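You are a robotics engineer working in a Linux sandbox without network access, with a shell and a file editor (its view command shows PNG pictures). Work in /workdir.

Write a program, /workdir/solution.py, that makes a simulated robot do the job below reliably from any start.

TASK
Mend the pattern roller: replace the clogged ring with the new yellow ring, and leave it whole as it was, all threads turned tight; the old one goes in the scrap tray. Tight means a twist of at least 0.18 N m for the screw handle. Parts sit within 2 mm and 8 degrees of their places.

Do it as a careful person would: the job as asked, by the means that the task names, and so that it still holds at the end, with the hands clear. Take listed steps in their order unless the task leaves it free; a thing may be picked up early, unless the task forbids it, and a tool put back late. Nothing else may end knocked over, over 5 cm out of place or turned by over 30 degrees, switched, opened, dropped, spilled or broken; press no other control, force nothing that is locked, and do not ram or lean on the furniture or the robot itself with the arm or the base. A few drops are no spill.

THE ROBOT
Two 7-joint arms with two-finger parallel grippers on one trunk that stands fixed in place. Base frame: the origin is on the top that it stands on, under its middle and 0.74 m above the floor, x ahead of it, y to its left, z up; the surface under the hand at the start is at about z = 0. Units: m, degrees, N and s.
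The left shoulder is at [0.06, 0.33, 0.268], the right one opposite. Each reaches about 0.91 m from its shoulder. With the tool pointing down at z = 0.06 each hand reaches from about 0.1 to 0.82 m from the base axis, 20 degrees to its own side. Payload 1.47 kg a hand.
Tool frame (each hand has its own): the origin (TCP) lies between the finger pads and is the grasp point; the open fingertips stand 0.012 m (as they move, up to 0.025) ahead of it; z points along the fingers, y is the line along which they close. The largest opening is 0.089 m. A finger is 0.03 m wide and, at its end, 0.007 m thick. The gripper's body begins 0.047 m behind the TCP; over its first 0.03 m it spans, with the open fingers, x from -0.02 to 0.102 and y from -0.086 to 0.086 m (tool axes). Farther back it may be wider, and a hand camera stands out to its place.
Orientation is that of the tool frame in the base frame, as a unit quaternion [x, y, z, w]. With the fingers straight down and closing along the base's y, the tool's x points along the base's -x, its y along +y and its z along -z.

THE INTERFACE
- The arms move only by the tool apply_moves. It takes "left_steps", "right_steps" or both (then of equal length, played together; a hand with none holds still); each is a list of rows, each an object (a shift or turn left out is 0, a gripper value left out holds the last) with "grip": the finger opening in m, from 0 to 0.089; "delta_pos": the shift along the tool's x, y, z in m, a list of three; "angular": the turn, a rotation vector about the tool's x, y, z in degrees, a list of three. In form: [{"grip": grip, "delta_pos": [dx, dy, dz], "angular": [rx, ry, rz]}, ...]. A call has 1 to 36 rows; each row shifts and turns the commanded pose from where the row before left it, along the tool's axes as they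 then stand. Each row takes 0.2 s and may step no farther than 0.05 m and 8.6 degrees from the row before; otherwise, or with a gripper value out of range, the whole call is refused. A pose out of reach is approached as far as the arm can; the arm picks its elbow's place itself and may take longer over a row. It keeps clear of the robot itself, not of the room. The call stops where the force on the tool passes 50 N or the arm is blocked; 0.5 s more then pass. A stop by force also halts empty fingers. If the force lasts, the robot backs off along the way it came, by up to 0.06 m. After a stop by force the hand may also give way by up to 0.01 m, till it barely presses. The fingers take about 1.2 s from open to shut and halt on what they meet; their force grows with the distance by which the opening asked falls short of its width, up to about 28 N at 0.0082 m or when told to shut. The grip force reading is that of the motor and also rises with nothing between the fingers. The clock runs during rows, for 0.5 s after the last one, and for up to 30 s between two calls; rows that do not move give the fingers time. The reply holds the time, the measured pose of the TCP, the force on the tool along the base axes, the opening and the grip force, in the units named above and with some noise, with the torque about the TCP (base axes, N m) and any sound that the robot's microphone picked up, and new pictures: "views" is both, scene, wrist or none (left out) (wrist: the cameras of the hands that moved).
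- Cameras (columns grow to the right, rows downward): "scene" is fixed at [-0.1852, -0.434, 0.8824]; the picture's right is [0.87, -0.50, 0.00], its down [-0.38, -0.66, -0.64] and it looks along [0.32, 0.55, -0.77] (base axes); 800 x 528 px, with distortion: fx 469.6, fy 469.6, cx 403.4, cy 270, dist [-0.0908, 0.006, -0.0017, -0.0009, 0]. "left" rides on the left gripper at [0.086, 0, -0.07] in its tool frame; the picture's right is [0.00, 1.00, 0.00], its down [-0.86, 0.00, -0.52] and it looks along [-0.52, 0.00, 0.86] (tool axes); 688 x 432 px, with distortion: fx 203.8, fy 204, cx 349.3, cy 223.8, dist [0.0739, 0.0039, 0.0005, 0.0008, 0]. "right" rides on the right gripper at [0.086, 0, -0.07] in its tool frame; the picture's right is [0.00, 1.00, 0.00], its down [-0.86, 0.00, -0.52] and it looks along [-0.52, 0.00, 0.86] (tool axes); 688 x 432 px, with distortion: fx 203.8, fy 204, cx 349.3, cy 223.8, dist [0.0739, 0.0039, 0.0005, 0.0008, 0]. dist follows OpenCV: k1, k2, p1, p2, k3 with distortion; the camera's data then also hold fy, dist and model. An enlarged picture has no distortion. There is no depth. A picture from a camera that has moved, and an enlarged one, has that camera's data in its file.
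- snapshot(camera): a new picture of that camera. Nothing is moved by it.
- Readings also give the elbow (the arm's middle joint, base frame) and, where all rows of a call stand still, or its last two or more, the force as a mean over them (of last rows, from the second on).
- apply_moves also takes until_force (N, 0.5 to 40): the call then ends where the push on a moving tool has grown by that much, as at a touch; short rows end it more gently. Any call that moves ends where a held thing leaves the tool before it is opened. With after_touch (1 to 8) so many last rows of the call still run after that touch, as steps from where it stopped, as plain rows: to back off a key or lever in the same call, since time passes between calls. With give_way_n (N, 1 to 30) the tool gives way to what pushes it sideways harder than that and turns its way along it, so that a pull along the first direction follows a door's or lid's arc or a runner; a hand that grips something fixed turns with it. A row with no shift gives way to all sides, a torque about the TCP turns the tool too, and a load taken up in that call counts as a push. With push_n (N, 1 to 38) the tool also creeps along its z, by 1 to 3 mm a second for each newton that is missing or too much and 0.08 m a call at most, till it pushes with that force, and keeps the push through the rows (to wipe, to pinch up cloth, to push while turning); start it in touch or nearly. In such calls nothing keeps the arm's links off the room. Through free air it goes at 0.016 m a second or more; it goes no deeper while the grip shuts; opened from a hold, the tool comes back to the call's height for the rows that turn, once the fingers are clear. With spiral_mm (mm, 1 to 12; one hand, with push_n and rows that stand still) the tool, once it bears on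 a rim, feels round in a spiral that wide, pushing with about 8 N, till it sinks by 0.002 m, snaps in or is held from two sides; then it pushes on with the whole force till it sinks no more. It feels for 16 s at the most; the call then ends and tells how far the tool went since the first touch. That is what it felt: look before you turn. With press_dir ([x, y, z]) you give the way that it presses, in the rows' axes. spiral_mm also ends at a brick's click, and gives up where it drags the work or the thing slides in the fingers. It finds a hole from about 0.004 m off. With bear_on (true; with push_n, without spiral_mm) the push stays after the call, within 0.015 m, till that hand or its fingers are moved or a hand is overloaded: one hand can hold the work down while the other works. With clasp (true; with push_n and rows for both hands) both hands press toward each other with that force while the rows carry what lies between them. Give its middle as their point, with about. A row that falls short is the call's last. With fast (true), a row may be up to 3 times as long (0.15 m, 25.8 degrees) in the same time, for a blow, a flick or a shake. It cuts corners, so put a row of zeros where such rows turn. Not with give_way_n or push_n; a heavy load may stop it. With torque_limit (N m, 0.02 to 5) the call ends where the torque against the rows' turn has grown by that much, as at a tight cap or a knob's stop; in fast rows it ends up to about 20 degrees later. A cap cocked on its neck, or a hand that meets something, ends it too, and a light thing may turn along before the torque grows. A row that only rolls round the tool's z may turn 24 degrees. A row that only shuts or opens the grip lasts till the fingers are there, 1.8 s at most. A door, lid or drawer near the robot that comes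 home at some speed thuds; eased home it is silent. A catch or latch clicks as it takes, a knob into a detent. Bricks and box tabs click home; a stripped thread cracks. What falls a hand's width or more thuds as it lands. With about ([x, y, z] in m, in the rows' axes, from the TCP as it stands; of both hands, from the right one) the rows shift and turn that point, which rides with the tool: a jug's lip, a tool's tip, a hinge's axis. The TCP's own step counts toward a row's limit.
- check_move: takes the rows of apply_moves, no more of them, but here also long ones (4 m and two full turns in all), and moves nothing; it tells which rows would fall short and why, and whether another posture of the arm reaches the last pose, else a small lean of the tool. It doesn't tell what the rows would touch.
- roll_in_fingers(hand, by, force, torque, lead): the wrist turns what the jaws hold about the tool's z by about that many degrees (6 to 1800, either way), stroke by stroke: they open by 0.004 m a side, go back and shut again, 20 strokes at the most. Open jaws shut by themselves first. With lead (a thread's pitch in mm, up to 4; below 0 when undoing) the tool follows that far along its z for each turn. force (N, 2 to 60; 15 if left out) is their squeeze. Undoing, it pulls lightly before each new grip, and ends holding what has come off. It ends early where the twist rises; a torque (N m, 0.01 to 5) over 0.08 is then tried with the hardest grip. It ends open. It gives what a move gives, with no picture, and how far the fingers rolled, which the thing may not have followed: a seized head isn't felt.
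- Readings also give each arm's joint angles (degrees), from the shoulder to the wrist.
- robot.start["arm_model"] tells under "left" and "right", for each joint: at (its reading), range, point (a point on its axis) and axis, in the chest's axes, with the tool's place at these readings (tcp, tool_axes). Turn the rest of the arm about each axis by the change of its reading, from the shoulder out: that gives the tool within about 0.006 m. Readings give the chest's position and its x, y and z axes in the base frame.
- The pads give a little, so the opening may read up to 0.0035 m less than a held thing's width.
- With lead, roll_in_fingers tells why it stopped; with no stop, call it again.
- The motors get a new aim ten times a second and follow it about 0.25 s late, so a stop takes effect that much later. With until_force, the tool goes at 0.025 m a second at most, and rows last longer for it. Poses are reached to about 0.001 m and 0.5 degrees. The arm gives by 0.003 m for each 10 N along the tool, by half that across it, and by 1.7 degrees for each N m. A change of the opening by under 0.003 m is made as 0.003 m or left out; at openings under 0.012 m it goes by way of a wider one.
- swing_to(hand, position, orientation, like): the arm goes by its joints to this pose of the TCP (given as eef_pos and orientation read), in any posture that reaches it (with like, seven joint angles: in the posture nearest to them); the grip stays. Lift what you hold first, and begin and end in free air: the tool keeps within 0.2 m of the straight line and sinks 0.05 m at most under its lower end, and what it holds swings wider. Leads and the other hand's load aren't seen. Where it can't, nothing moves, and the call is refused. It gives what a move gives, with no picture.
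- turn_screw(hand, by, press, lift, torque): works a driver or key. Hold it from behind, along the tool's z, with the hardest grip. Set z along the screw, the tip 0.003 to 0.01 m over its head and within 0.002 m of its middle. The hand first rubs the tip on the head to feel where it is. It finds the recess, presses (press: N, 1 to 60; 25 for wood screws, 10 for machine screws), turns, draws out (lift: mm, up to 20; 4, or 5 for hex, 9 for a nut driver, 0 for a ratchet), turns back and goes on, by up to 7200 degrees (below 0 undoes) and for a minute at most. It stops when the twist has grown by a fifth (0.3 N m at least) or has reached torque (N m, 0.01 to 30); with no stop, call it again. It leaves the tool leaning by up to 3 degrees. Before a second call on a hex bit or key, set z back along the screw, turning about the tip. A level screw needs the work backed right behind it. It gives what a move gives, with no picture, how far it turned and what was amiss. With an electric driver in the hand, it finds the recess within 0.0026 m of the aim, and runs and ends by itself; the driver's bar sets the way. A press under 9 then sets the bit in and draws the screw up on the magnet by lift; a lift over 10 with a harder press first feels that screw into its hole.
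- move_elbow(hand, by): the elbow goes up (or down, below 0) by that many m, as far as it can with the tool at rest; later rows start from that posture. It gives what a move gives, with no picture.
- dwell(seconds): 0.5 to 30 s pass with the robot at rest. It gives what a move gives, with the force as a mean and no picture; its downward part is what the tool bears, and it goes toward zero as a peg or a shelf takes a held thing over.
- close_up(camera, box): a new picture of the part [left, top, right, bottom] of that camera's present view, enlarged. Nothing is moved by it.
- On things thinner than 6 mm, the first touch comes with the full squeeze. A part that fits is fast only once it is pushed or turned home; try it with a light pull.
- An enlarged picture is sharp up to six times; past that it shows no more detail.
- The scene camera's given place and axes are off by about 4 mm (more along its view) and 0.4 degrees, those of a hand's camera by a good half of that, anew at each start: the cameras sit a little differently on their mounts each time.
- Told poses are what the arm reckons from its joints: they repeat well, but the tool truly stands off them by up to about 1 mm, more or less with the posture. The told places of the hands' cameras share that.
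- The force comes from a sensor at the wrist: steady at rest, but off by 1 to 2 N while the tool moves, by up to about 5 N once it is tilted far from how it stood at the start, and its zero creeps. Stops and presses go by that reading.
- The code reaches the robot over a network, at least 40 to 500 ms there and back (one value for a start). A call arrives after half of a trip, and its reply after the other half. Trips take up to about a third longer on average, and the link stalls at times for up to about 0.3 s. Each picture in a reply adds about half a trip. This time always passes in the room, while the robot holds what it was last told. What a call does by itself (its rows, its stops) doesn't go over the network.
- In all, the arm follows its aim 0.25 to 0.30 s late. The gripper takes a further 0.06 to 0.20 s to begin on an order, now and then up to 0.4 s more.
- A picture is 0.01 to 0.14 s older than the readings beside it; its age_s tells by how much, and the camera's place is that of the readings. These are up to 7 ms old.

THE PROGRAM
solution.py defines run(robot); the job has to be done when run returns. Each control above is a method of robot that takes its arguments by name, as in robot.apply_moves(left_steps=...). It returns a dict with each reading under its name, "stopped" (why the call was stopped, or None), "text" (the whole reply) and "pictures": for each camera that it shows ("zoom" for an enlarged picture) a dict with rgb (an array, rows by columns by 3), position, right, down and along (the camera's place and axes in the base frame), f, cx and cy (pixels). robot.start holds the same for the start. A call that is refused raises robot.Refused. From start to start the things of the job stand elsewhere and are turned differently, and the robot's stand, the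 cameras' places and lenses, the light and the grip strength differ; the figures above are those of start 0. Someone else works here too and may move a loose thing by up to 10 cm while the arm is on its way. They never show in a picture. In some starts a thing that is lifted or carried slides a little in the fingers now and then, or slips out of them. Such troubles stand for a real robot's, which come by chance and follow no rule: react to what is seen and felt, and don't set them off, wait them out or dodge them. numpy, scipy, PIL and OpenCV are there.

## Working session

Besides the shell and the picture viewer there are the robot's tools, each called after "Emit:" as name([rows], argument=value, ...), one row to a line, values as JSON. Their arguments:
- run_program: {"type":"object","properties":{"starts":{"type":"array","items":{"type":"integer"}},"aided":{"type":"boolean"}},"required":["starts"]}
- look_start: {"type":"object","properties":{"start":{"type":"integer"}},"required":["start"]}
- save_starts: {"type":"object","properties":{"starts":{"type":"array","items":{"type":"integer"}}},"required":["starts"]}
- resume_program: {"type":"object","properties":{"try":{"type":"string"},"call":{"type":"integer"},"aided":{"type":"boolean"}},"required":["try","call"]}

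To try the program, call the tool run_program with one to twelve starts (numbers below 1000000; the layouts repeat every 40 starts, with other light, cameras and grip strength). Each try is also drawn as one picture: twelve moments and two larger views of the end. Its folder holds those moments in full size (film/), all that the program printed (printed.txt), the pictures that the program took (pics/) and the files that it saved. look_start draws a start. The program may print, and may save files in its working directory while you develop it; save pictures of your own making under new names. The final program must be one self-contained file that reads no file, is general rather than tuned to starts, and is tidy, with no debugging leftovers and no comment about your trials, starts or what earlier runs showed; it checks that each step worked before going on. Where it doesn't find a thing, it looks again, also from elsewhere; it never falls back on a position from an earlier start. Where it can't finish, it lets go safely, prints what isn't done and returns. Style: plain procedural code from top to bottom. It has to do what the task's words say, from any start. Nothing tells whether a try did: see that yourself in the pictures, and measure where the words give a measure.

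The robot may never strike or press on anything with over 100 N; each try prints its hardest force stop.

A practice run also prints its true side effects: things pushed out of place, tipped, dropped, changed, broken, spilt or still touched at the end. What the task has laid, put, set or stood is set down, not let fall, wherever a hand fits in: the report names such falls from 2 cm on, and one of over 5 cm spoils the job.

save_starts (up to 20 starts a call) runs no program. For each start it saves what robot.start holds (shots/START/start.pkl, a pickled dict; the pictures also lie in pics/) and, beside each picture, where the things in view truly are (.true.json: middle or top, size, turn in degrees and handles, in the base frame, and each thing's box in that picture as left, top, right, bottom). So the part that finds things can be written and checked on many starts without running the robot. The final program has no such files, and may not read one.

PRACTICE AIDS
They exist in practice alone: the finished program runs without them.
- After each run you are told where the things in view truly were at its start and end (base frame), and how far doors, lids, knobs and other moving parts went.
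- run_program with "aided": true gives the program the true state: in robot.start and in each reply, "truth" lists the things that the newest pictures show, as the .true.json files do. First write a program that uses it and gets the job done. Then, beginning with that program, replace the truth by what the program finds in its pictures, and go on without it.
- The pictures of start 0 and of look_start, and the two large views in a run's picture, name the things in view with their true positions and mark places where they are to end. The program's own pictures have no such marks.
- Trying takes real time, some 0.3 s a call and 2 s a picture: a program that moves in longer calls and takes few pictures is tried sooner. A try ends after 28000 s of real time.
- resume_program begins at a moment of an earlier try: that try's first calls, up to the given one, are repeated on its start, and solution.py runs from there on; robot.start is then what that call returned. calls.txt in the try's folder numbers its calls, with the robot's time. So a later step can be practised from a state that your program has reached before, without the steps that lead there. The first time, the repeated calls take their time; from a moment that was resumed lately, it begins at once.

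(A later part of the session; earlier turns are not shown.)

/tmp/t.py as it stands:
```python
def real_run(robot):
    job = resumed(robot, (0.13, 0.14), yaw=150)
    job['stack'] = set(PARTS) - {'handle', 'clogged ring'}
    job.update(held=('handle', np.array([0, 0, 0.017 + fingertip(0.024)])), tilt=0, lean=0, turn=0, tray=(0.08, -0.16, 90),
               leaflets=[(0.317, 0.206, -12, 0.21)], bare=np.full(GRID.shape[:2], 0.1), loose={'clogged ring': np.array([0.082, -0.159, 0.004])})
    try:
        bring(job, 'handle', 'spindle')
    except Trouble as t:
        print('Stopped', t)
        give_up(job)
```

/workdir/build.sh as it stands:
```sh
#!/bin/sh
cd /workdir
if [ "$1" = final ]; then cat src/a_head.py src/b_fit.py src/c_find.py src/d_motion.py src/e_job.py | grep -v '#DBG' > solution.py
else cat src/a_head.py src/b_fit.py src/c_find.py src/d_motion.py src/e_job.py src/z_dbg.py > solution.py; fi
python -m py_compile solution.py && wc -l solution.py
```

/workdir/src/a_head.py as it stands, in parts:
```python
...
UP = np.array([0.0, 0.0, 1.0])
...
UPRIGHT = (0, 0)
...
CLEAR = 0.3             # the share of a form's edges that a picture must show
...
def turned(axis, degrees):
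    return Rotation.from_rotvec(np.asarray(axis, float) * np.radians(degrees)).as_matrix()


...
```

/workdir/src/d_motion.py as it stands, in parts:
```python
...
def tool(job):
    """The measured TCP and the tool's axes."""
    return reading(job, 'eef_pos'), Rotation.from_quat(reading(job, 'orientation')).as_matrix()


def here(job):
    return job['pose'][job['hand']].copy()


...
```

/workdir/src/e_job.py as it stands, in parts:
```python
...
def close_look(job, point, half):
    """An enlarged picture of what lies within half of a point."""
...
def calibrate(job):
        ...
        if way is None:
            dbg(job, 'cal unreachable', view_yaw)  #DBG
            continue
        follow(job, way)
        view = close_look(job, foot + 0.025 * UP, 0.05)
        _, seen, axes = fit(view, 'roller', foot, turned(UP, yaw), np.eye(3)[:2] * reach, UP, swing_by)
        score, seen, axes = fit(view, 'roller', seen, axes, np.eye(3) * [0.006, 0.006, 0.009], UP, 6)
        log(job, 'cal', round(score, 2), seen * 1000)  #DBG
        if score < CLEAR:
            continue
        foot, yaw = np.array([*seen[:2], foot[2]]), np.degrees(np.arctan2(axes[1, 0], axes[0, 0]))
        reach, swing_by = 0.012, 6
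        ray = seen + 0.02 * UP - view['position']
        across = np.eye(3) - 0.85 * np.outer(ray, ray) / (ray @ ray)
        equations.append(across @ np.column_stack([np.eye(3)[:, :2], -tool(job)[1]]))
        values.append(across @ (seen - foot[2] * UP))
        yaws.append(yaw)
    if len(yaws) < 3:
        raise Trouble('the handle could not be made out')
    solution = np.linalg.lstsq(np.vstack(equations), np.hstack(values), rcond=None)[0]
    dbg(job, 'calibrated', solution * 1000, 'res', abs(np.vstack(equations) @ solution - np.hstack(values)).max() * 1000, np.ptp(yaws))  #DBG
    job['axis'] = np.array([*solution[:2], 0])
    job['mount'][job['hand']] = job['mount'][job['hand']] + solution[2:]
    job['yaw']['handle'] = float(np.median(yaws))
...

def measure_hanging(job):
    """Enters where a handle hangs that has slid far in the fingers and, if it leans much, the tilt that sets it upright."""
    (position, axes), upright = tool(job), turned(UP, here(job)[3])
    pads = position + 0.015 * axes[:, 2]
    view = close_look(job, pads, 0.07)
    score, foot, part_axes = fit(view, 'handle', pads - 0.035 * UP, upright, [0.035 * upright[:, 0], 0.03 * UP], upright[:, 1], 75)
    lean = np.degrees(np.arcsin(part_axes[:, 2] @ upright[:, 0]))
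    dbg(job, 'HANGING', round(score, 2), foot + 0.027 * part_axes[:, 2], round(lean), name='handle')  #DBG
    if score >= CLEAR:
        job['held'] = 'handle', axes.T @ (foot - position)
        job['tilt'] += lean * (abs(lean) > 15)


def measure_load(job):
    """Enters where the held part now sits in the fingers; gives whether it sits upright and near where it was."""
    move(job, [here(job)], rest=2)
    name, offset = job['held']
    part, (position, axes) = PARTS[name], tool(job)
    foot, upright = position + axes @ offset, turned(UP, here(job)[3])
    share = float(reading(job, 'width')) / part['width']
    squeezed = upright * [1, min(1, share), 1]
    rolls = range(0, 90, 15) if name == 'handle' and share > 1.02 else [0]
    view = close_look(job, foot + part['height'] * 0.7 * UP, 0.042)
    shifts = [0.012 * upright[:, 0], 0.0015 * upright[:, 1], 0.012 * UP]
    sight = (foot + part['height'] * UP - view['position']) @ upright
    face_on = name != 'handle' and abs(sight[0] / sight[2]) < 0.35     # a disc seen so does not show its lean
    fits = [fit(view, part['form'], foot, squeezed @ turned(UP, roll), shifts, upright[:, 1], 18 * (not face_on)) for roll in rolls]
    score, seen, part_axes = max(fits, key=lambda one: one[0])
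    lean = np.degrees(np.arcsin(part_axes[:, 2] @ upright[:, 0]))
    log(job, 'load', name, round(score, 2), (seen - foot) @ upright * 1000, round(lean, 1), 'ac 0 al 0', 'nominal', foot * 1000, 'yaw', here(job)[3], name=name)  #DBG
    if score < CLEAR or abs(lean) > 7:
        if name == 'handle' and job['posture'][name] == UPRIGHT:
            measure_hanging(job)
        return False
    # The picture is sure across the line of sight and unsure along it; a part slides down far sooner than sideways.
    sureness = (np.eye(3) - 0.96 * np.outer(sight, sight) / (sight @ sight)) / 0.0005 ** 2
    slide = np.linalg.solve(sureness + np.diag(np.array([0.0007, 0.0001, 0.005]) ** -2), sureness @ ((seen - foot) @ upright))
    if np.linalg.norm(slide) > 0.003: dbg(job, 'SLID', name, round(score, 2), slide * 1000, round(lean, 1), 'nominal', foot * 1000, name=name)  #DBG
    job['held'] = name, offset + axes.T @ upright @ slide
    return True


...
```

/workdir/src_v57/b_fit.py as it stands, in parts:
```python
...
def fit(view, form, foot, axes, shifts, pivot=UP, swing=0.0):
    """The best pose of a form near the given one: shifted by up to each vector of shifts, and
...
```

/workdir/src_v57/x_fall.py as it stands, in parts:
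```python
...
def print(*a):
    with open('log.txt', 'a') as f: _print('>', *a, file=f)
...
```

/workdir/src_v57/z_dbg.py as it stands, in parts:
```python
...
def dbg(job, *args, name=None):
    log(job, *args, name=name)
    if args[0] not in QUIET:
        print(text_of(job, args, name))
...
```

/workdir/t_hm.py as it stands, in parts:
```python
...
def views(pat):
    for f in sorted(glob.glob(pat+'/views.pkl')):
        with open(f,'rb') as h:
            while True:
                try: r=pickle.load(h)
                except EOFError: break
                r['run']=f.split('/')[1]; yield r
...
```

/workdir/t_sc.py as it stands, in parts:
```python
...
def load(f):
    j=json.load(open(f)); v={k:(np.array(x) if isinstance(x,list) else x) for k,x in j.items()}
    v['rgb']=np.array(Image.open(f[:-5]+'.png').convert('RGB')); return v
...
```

```bash
cd /workdir && cat > t_hang.py <<'EOF'
import sys, pickle, time, glob, numpy as np
src=''.join(l for f in ('a_head','b_fit','c_find','d_motion','e_job') for l in open(f'src/{f}.py') if '#DBG' not in l)
exec(src)
np.set_printoptions(precision=3, suppress=True, linewidth=200)
from PIL import Image
ims=[]
for d in sys.argv[1:]:
    f=open(f'runs/{d}/views.pkl','rb')
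    while True:
        try: r=pickle.load(f)
        except EOFError: break
        position, axes = r['tool']
        pads = position + 0.015 * axes[:, 2]
        if np.linalg.norm(r['point']-pads)>1e-4: continue
        view=dict(r['view'], rgb=cv2.imdecode(r['png'],1)); ims.append(view['rgb'])
        upright = turned(UP, r['pose'][3])
        t=time.time(); fits=[]
        for lean in range(-60, 61, 20):
            leaning = turned(upright[:, 1], lean) @ upright
            fits.append(fit(view, 'handle', pads - 0.037 * leaning[:, 2], leaning, [0.01 * leaning[:, 0], 0.025 * leaning[:, 2]], upright[:, 1], 10))
        score, foot, part_axes = max(fits, key=lambda one: one[0])
        print(d, np.array([f_[0] for f_ in fits]), foot + 0.027 * part_axes[:, 2], round(np.degrees(np.arcsin(part_axes[:, 2] @ upright[:, 0]))),
              [(t_['centre'], t_['tilt']) for t_ in r['truth'] if t_['name']=='screw handle'], round(time.time()-t,1))
Image.fromarray(np.vstack([np.hstack(ims[i:i+2]) for i in range(0,len(ims)-1,2)])).save('/tmp/m.png')
EOF
python3 t_hang.py 060_start121 062_start121 063_start121
```

```text
060_start121 [0.24  0.251 0.293 0.293 0.268 0.485 0.262] [0.146 0.132 0.187] 43 [([0.146, 0.134, 0.189], 44)] 1.6
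060_start121 [0.236 0.251 0.259 0.3   0.26  0.48  0.245] [0.147 0.131 0.185] 40 [([0.146, 0.134, 0.189], 44)] 1.5
062_start121 [0.167 0.299 0.348 0.546 0.546 0.324 0.293] [0.13  0.14  0.223] 14 [([0.129, 0.141, 0.225], 14)] 1.6
062_start121 [0.186 0.277 0.678 0.683 0.414 0.361 0.247] [0.183 0.01  0.088] -3 [([0.183, 0.011, 0.09], 3)] 1.5
063_start121 [0.241 0.223 0.297 0.232 0.25  0.469 0.341] [0.147 0.13  0.224] 43 [([0.147, 0.133, 0.226], 44)] 1.6
063_start121 [0.167 0.266 0.394 0.509 0.507 0.399 0.398] [0.131 0.14  0.223] 3 [([0.13, 0.14, 0.225], 2)] 1.7
```

View /tmp/m.png

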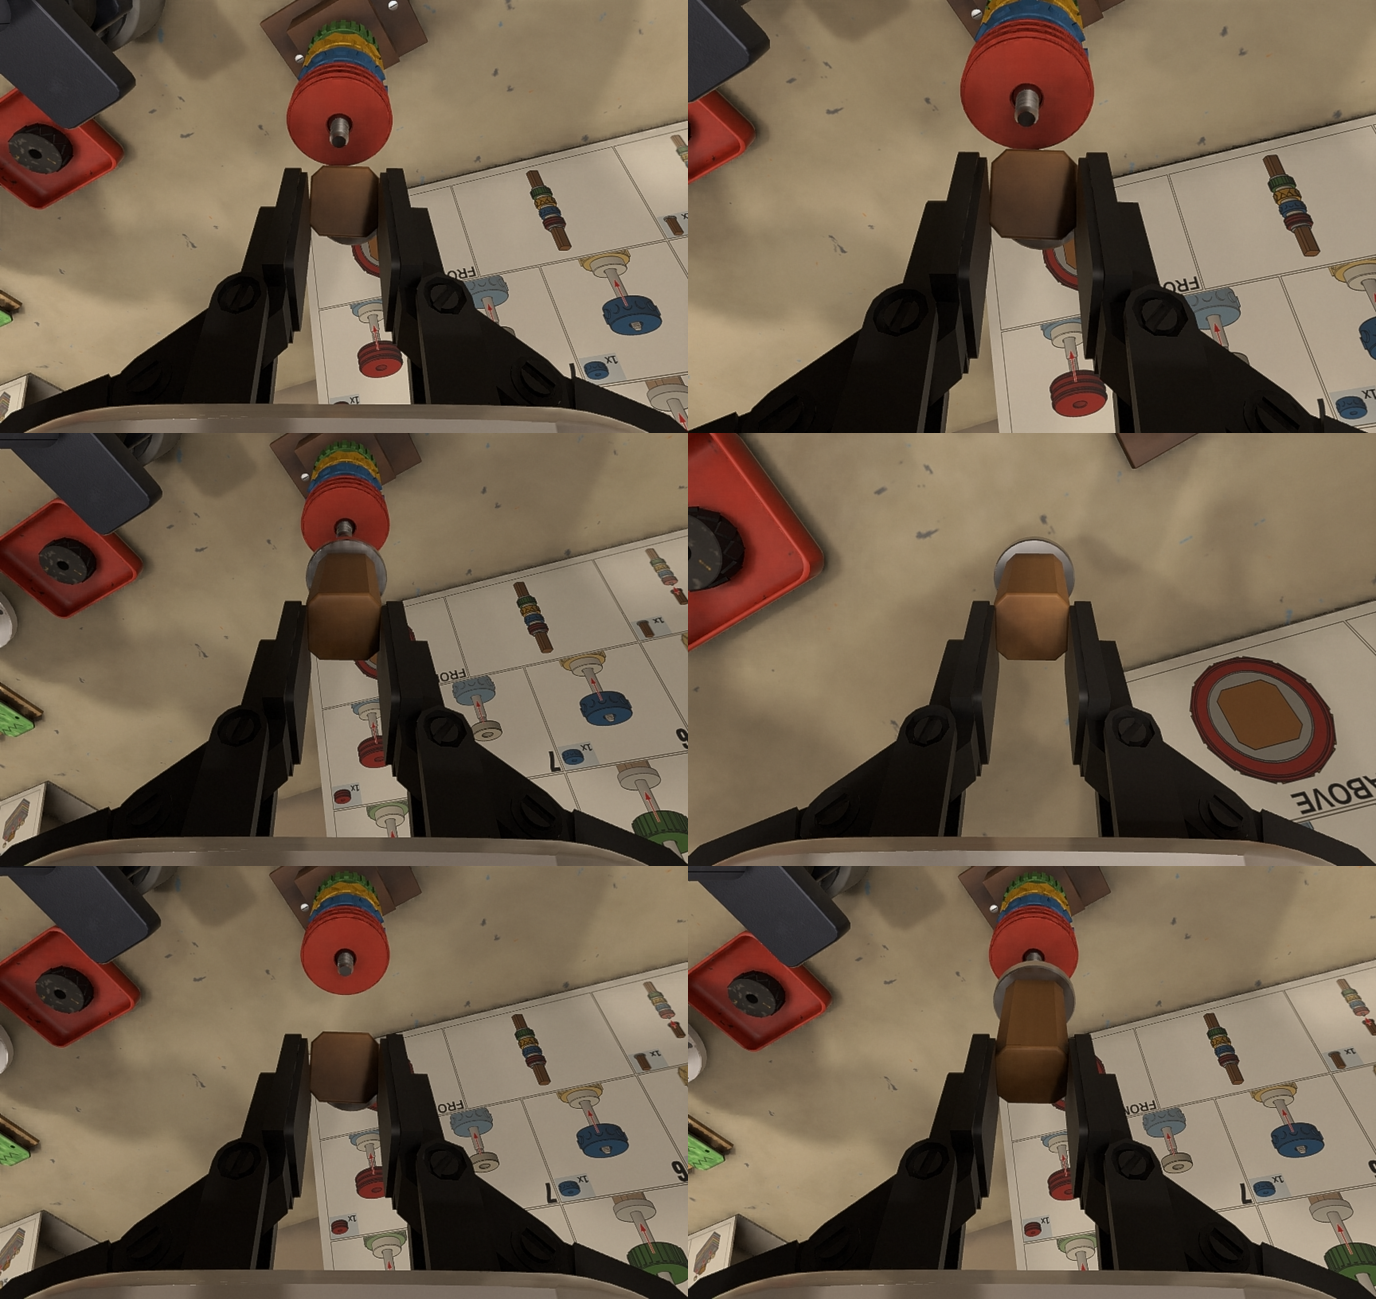

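```bash
cd /workdir && grep -h " load handle" runs/06[23]*/log.txt | cut -c1-150; echo; grep -h " load handle" runs/05[168]*/log.txt runs/03[78]*/log.txt 2>/dev/null | awk '{print $5}' | sort -n | uniq -c | awk '{printf "%s:%s ", $2, $1}'
```

```text
638s #5 load handle 0.31 [  1.807   1.105 -14.501] 17.0 ac 0 al 0 nominal [129.697 140.441 227.988] yaw 150.0 | [0.129, 0.141, 0.225] y60.0 t14
650s #12 load handle 0.3 [-22.061  -2.6    14.05 ] 14.0 ac 0 al 0 nominal [159.883  23.885  70.241] yaw 150.0 | [0.183, 0.011, 0.09] y60.0 t3
730s #59 load handle 0.58 [-1.331 -0.975 -4.287] 0.9 ac 0 al 0 nominal [129.867 140.206 227.216] yaw 150.0 | [0.13, 0.142, 0.252] y-120.0 t0
641s #5 load handle 0.22 [-7.97   0.65  14.449] 19.4 ac 0 al 0 nominal [130.22  139.695 227.888] yaw 150.0 | [0.147, 0.133, 0.226] y61.0 t44
653s #12 load handle 0.45 [ 2.132  0.325 -7.856] -1.5 ac 0 al 0 nominal [161.066  23.592  70.476] yaw 120.0 | [0.163, 0.024, 0.1] y28.0 t4
725s #57 load handle 0.22 [-10.124   0.78   16.476] 23.3 ac 0 al 0 nominal [130.568 139.598 227.501] yaw 150.0 | [0.13, 0.14, 0.225] y149.0 t2
737s #64 load handle 0.58 [-0.623  0.195 -0.028] 3.0 ac 0 al 0 nominal [159.56   23.469  69.651] yaw 150.0 | [0.158, 0.025, 0.099] y149.0 t2
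812s #109 load handle 0.58 [-1.677  0.52  -2.266] 1.5 ac 0 al 0 nominal [129.875 139.636 227.403] yaw 150.0 | [0.13, 0.14, 0.254] y-30.0 t0

0.42:1 0.44:1 0.45:1 0.46:3 0.47:2 0.48:1 0.49:3 0.5:2 0.51:3 0.52:2 0.53:7 0.54:3 0.55:10 0.56:2 0.57:5 0.58:5 0.59:2 0.63:1 
```

```bash
cd /workdir && python3 - <<'EOF'
E='src/e_job.py'
s=open(E).read()
a,b=s.index("def measure_hanging(job):"), s.index("def measure_load(job):")
s=s[:a]+'''def fit_hanging(job):
    """Fits of a handle that may have slid far down in the fingers and turned between them."""
    (position, axes), upright = tool(job), turned(UP, here(job)[3])
    pads = position + 0.015 * axes[:, 2]
    view, fits = close_look(job, pads, 0.07), []
    for lean in range(-60, 61, 20):
        leaning = turned(upright[:, 1], lean) @ upright
        shifts = [0.01 * leaning[:, 0], 0.025 * leaning[:, 2]]
        fits.append(fit(view, 'handle', pads - 0.037 * leaning[:, 2], leaning, shifts, upright[:, 1], 10))
    return fits


'''+s[b:]
def sub(old,new):
    global s
    assert s.count(old)==1,(old,s.count(old))
    s=s.replace(old,new)
sub('''    score, seen, part_axes = max(fits, key=lambda one: one[0])
    lean = np.degrees(np.arcsin(part_axes[:, 2] @ upright[:, 0]))
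''','''    may_hang = name == 'handle' and job['posture'][name] == UPRIGHT
    if may_hang and max(one[0] for one in fits) < 0.4:
        fits += fit_hanging(job)
    score, seen, part_axes = max(fits, key=lambda one: one[0])
    lean = np.degrees(np.arcsin(part_axes[:, 2] @ upright[:, 0]))
''')
sub('''    if score < CLEAR or abs(lean) > 7:
        if name == 'handle' and job['posture'][name] == UPRIGHT:
            measure_hanging(job)
        return False
''','''    if score < CLEAR:
        return False
    if may_hang and (abs(lean) > 15 or np.linalg.norm(seen - foot) > 0.015):
        dbg(job, 'HANGING', round(score, 2), seen + 0.027 * part_axes[:, 2], round(lean), name='handle')  #DBG
        job['held'] = name, axes.T @ (seen - position)
        job['tilt'] += lean * (abs(lean) > 15)     # the hand then stands it upright
        return False
''')
sub('''    job['held'] = name, offset + axes.T @ upright @ slide
    return True
''','''    job['held'] = name, offset + axes.T @ upright @ slide
    return abs(lean) <= 7
''')
open(E,'w').write(s)
EOF
sed -n '/^def fit_hanging/,/^def seat_of/p' src/e_job.py | grep -v DBG; ./mkres.sh 121 /tmp/t.py
```

```text
def fit_hanging(job):
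    """Fits of a handle that may have slid far down in the fingers and turned between them."""
    (position, axes), upright = tool(job), turned(UP, here(job)[3])
    pads = position + 0.015 * axes[:, 2]
    view, fits = close_look(job, pads, 0.07), []
    for lean in range(-60, 61, 20):
        leaning = turned(upright[:, 1], lean) @ upright
        shifts = [0.01 * leaning[:, 0], 0.025 * leaning[:, 2]]
        fits.append(fit(view, 'handle', pads - 0.037 * leaning[:, 2], leaning, shifts, upright[:, 1], 10))
    return fits


def measure_load(job):
    """Enters where the held part now sits in the fingers; gives whether it sits upright and near where it was."""
    move(job, [here(job)], rest=2)
    name, offset = job['held']
    part, (position, axes) = PARTS[name], tool(job)
    foot, upright = position + axes @ offset, turned(UP, here(job)[3])
    share = float(reading(job, 'width')) / part['width']
    squeezed = upright * [1, min(1, share), 1]
    rolls = range(0, 90, 15) if name == 'handle' and share > 1.02 else [0]
    view = close_look(job, foot + part['height'] * 0.7 * UP, 0.042)
    shifts = [0.012 * upright[:, 0], 0.0015 * upright[:, 1], 0.012 * UP]
    sight = (foot + part['height'] * UP - view['position']) @ upright
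    face_on = name != 'handle' and abs(sight[0] / sight[2]) < 0.35     # a disc seen so does not show its lean
    fits = [fit(view, part['form'], foot, squeezed @ turned(UP, roll), shifts, upright[:, 1], 18 * (not face_on)) for roll in rolls]
    may_hang = name == 'handle' and job['posture'][name] == UPRIGHT
    if may_hang and max(one[0] for one in fits) < 0.4:
        fits += fit_hanging(job)
    score, seen, part_axes = max(fits, key=lambda one: one[0])
    lean = np.degrees(np.arcsin(part_axes[:, 2] @ upright[:, 0]))
    if score < CLEAR:
        return False
    if may_hang and (abs(lean) > 15 or np.linalg.norm(seen - foot) > 0.015):
        job['held'] = name, axes.T @ (seen - position)
        job['tilt'] += lean * (abs(lean) > 15)     # the hand then stands it upright
        return False
    # The picture is sure across the line of sight and unsure along it; a part slides down far sooner than sideways.
    sureness = (np.eye(3) - 0.96 * np.outer(sight, sight) / (sight @ sight)) / 0.0005 ** 2
    slide = np.linalg.solve(sureness + np.diag(np.array([0.0007, 0.0001, 0.005]) ** -2), sureness @ ((seen - foot) @ upright))
    job['held'] = name, offset + axes.T @ upright @ slide
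    return abs(lean) <= 7


# ---------------------------------------------------------------- handling the parts

def seat_of(job, name):
1583 solution.py
```

Emit:
resume_program(try="057_start121", call=364, aided=true)

```text
start 121: the program ran to its end; ended at 889 s after 144 calls; force stops 0; side effects: none; picture: runs/064_start121/film.png
truly, at the start (base frame, m): green ring middle [0.13, 0.14, 0.071], turned -90.0 degrees; spacer middle [0.13, 0.14, 0.084], turned -90.0 degrees; yellow ring middle [0.232, 0.086, 0.009], turned 98.0 degrees; spacer middle [0.13, 0.14, 0.111], turned -90.0 degrees; blue ring middle [0.13, 0.14, 0.125], turned -90.0 degrees; spacer middle [0.13, 0.14, 0.138], turned -90.0 degrees; red ring middle [0.13, 0.14, 0.152], turned -90.0 degrees; screw handle middle [0.13, 0.14, 0.188], turned -90.0 degrees; clogged ring middle [0.13, 0.14, 0.098], turned -90.0 degrees; scrap top [0.08, -0.16, 0.004], turned -90.0 degrees; pattern roller leaflet middle [0.415, 0.185, 0.133], turned -102.0 degrees
truly, at the end (base frame, m): green ring middle [0.13, 0.14, 0.071], turned -93.0 degrees; spacer middle [0.13, 0.14, 0.084], turned -93.0 degrees; yellow ring middle [0.131, 0.14, 0.098], turned 128.0 degrees; spacer middle [0.13, 0.141, 0.111], turned -93.0 degrees; blue ring middle [0.13, 0.14, 0.125], turned -93.0 degrees; spacer middle [0.13, 0.141, 0.138], turned -80.0 degrees; red ring middle [0.13, 0.141, 0.152], turned -94.0 degrees; screw handle middle [0.13, 0.14, 0.188], turned -29.0 degrees; clogged ring middle [0.082, -0.159, 0.013], turned -32.0 degrees; scrap top [0.08, -0.16, 0.004], turned -90.0 degrees; pattern roller leaflet middle [0.415, 0.185, 0.133], turned -102.0 degrees; oblong tile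 middle [0.15, 0.77, 0.006], turned -55.0 degrees; round tile middle [0.07, 0.77, 0.006], turned -90.0 degrees; arched tile middle [0.15, 0.7, 0.006], turned -110.0 degrees; jumbo hangtag middle [0.125, 0.92, 0.017], turned -90.0 degrees; scrap tray middle [0.08, -0.16, 0.011], turned -90.0 degrees
HANGING 0.55 [0.13  0.14  0.223] 14 | [0.129, 0.141, 0.225] y60.0 t14
HANGING 0.55 [0.152 0.028 0.098] 16 | [0.153, 0.029, 0.098] y60.0 t14
Looking again: the handle has turned in the fingers
   at 648.0 [  0.154   0.027   0.144 150.      0.   ] None | [0.153, 0.029, 0.098] y60.0 t14
The handle took 6.1 turns and a twist of 0.32 N m.
```

Emit:
resume_program(try="057_start121", call=398, aided=true)

```text
start 121: the program ran to its end; ended at 970 s after 165 calls; force stops 0; side effects: none; picture: runs/065_start121/film.png
truly, at the start (base frame, m): green ring middle [0.13, 0.14, 0.071], turned -90.0 degrees; spacer middle [0.13, 0.14, 0.084], turned -90.0 degrees; yellow ring middle [0.232, 0.086, 0.009], turned 98.0 degrees; spacer middle [0.13, 0.14, 0.111], turned -90.0 degrees; blue ring middle [0.13, 0.14, 0.125], turned -90.0 degrees; spacer middle [0.13, 0.14, 0.138], turned -90.0 degrees; red ring middle [0.13, 0.14, 0.152], turned -90.0 degrees; screw handle middle [0.13, 0.14, 0.188], turned -90.0 degrees; clogged ring middle [0.13, 0.14, 0.098], turned -90.0 degrees; scrap top [0.08, -0.16, 0.004], turned -90.0 degrees; pattern roller leaflet middle [0.415, 0.185, 0.133], turned -102.0 degrees
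truly, at the end (base frame, m): green ring middle [0.13, 0.14, 0.071], turned -93.0 degrees; spacer middle [0.13, 0.14, 0.084], turned -93.0 degrees; yellow ring middle [0.131, 0.14, 0.098], turned 128.0 degrees; spacer middle [0.13, 0.14, 0.111], turned -93.0 degrees; blue ring middle [0.13, 0.14, 0.125], turned -94.0 degrees; spacer middle [0.13, 0.141, 0.138], turned -82.0 degrees; red ring middle [0.13, 0.141, 0.152], turned -125.0 degrees; screw handle middle [0.13, 0.14, 0.188], turned 99.0 degrees; clogged ring middle [0.082, -0.159, 0.013], turned -32.0 degrees; scrap top [0.08, -0.16, 0.004], turned -90.0 degrees; pattern roller leaflet middle [0.415, 0.185, 0.133], turned -102.0 degrees; oblong tile middle [0.15, 0.77, 0.006], turned -55.0 degrees; round tile middle [0.07, 0.77, 0.006], turned -90.0 degrees; arched tile middle [0.15, 0.7, 0.006], turned -110.0 degrees; jumbo hangtag middle [0.125, 0.92, 0.017], turned -90.0 degrees; scrap tray middle [0.08, -0.16, 0.011], turned -90.0 degrees
HANGING 0.49 [0.147 0.13  0.227] 49 | [0.147, 0.131, 0.228] y60.0 t49
Looking again: the handle sits askew in the fingers
   at 697.2 [  0.17    0.008   0.129 120.102  48.773] None | [0.161, 0.024, 0.027] y30.0 t0
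The handle took 6.2 turns and a twist of 0.35 N m.
```

```bash
cd /workdir && ./build.sh final && cp solution.py final_f.py && ./build.sh
```

```text
1507 solution.py
1583 solution.py
```

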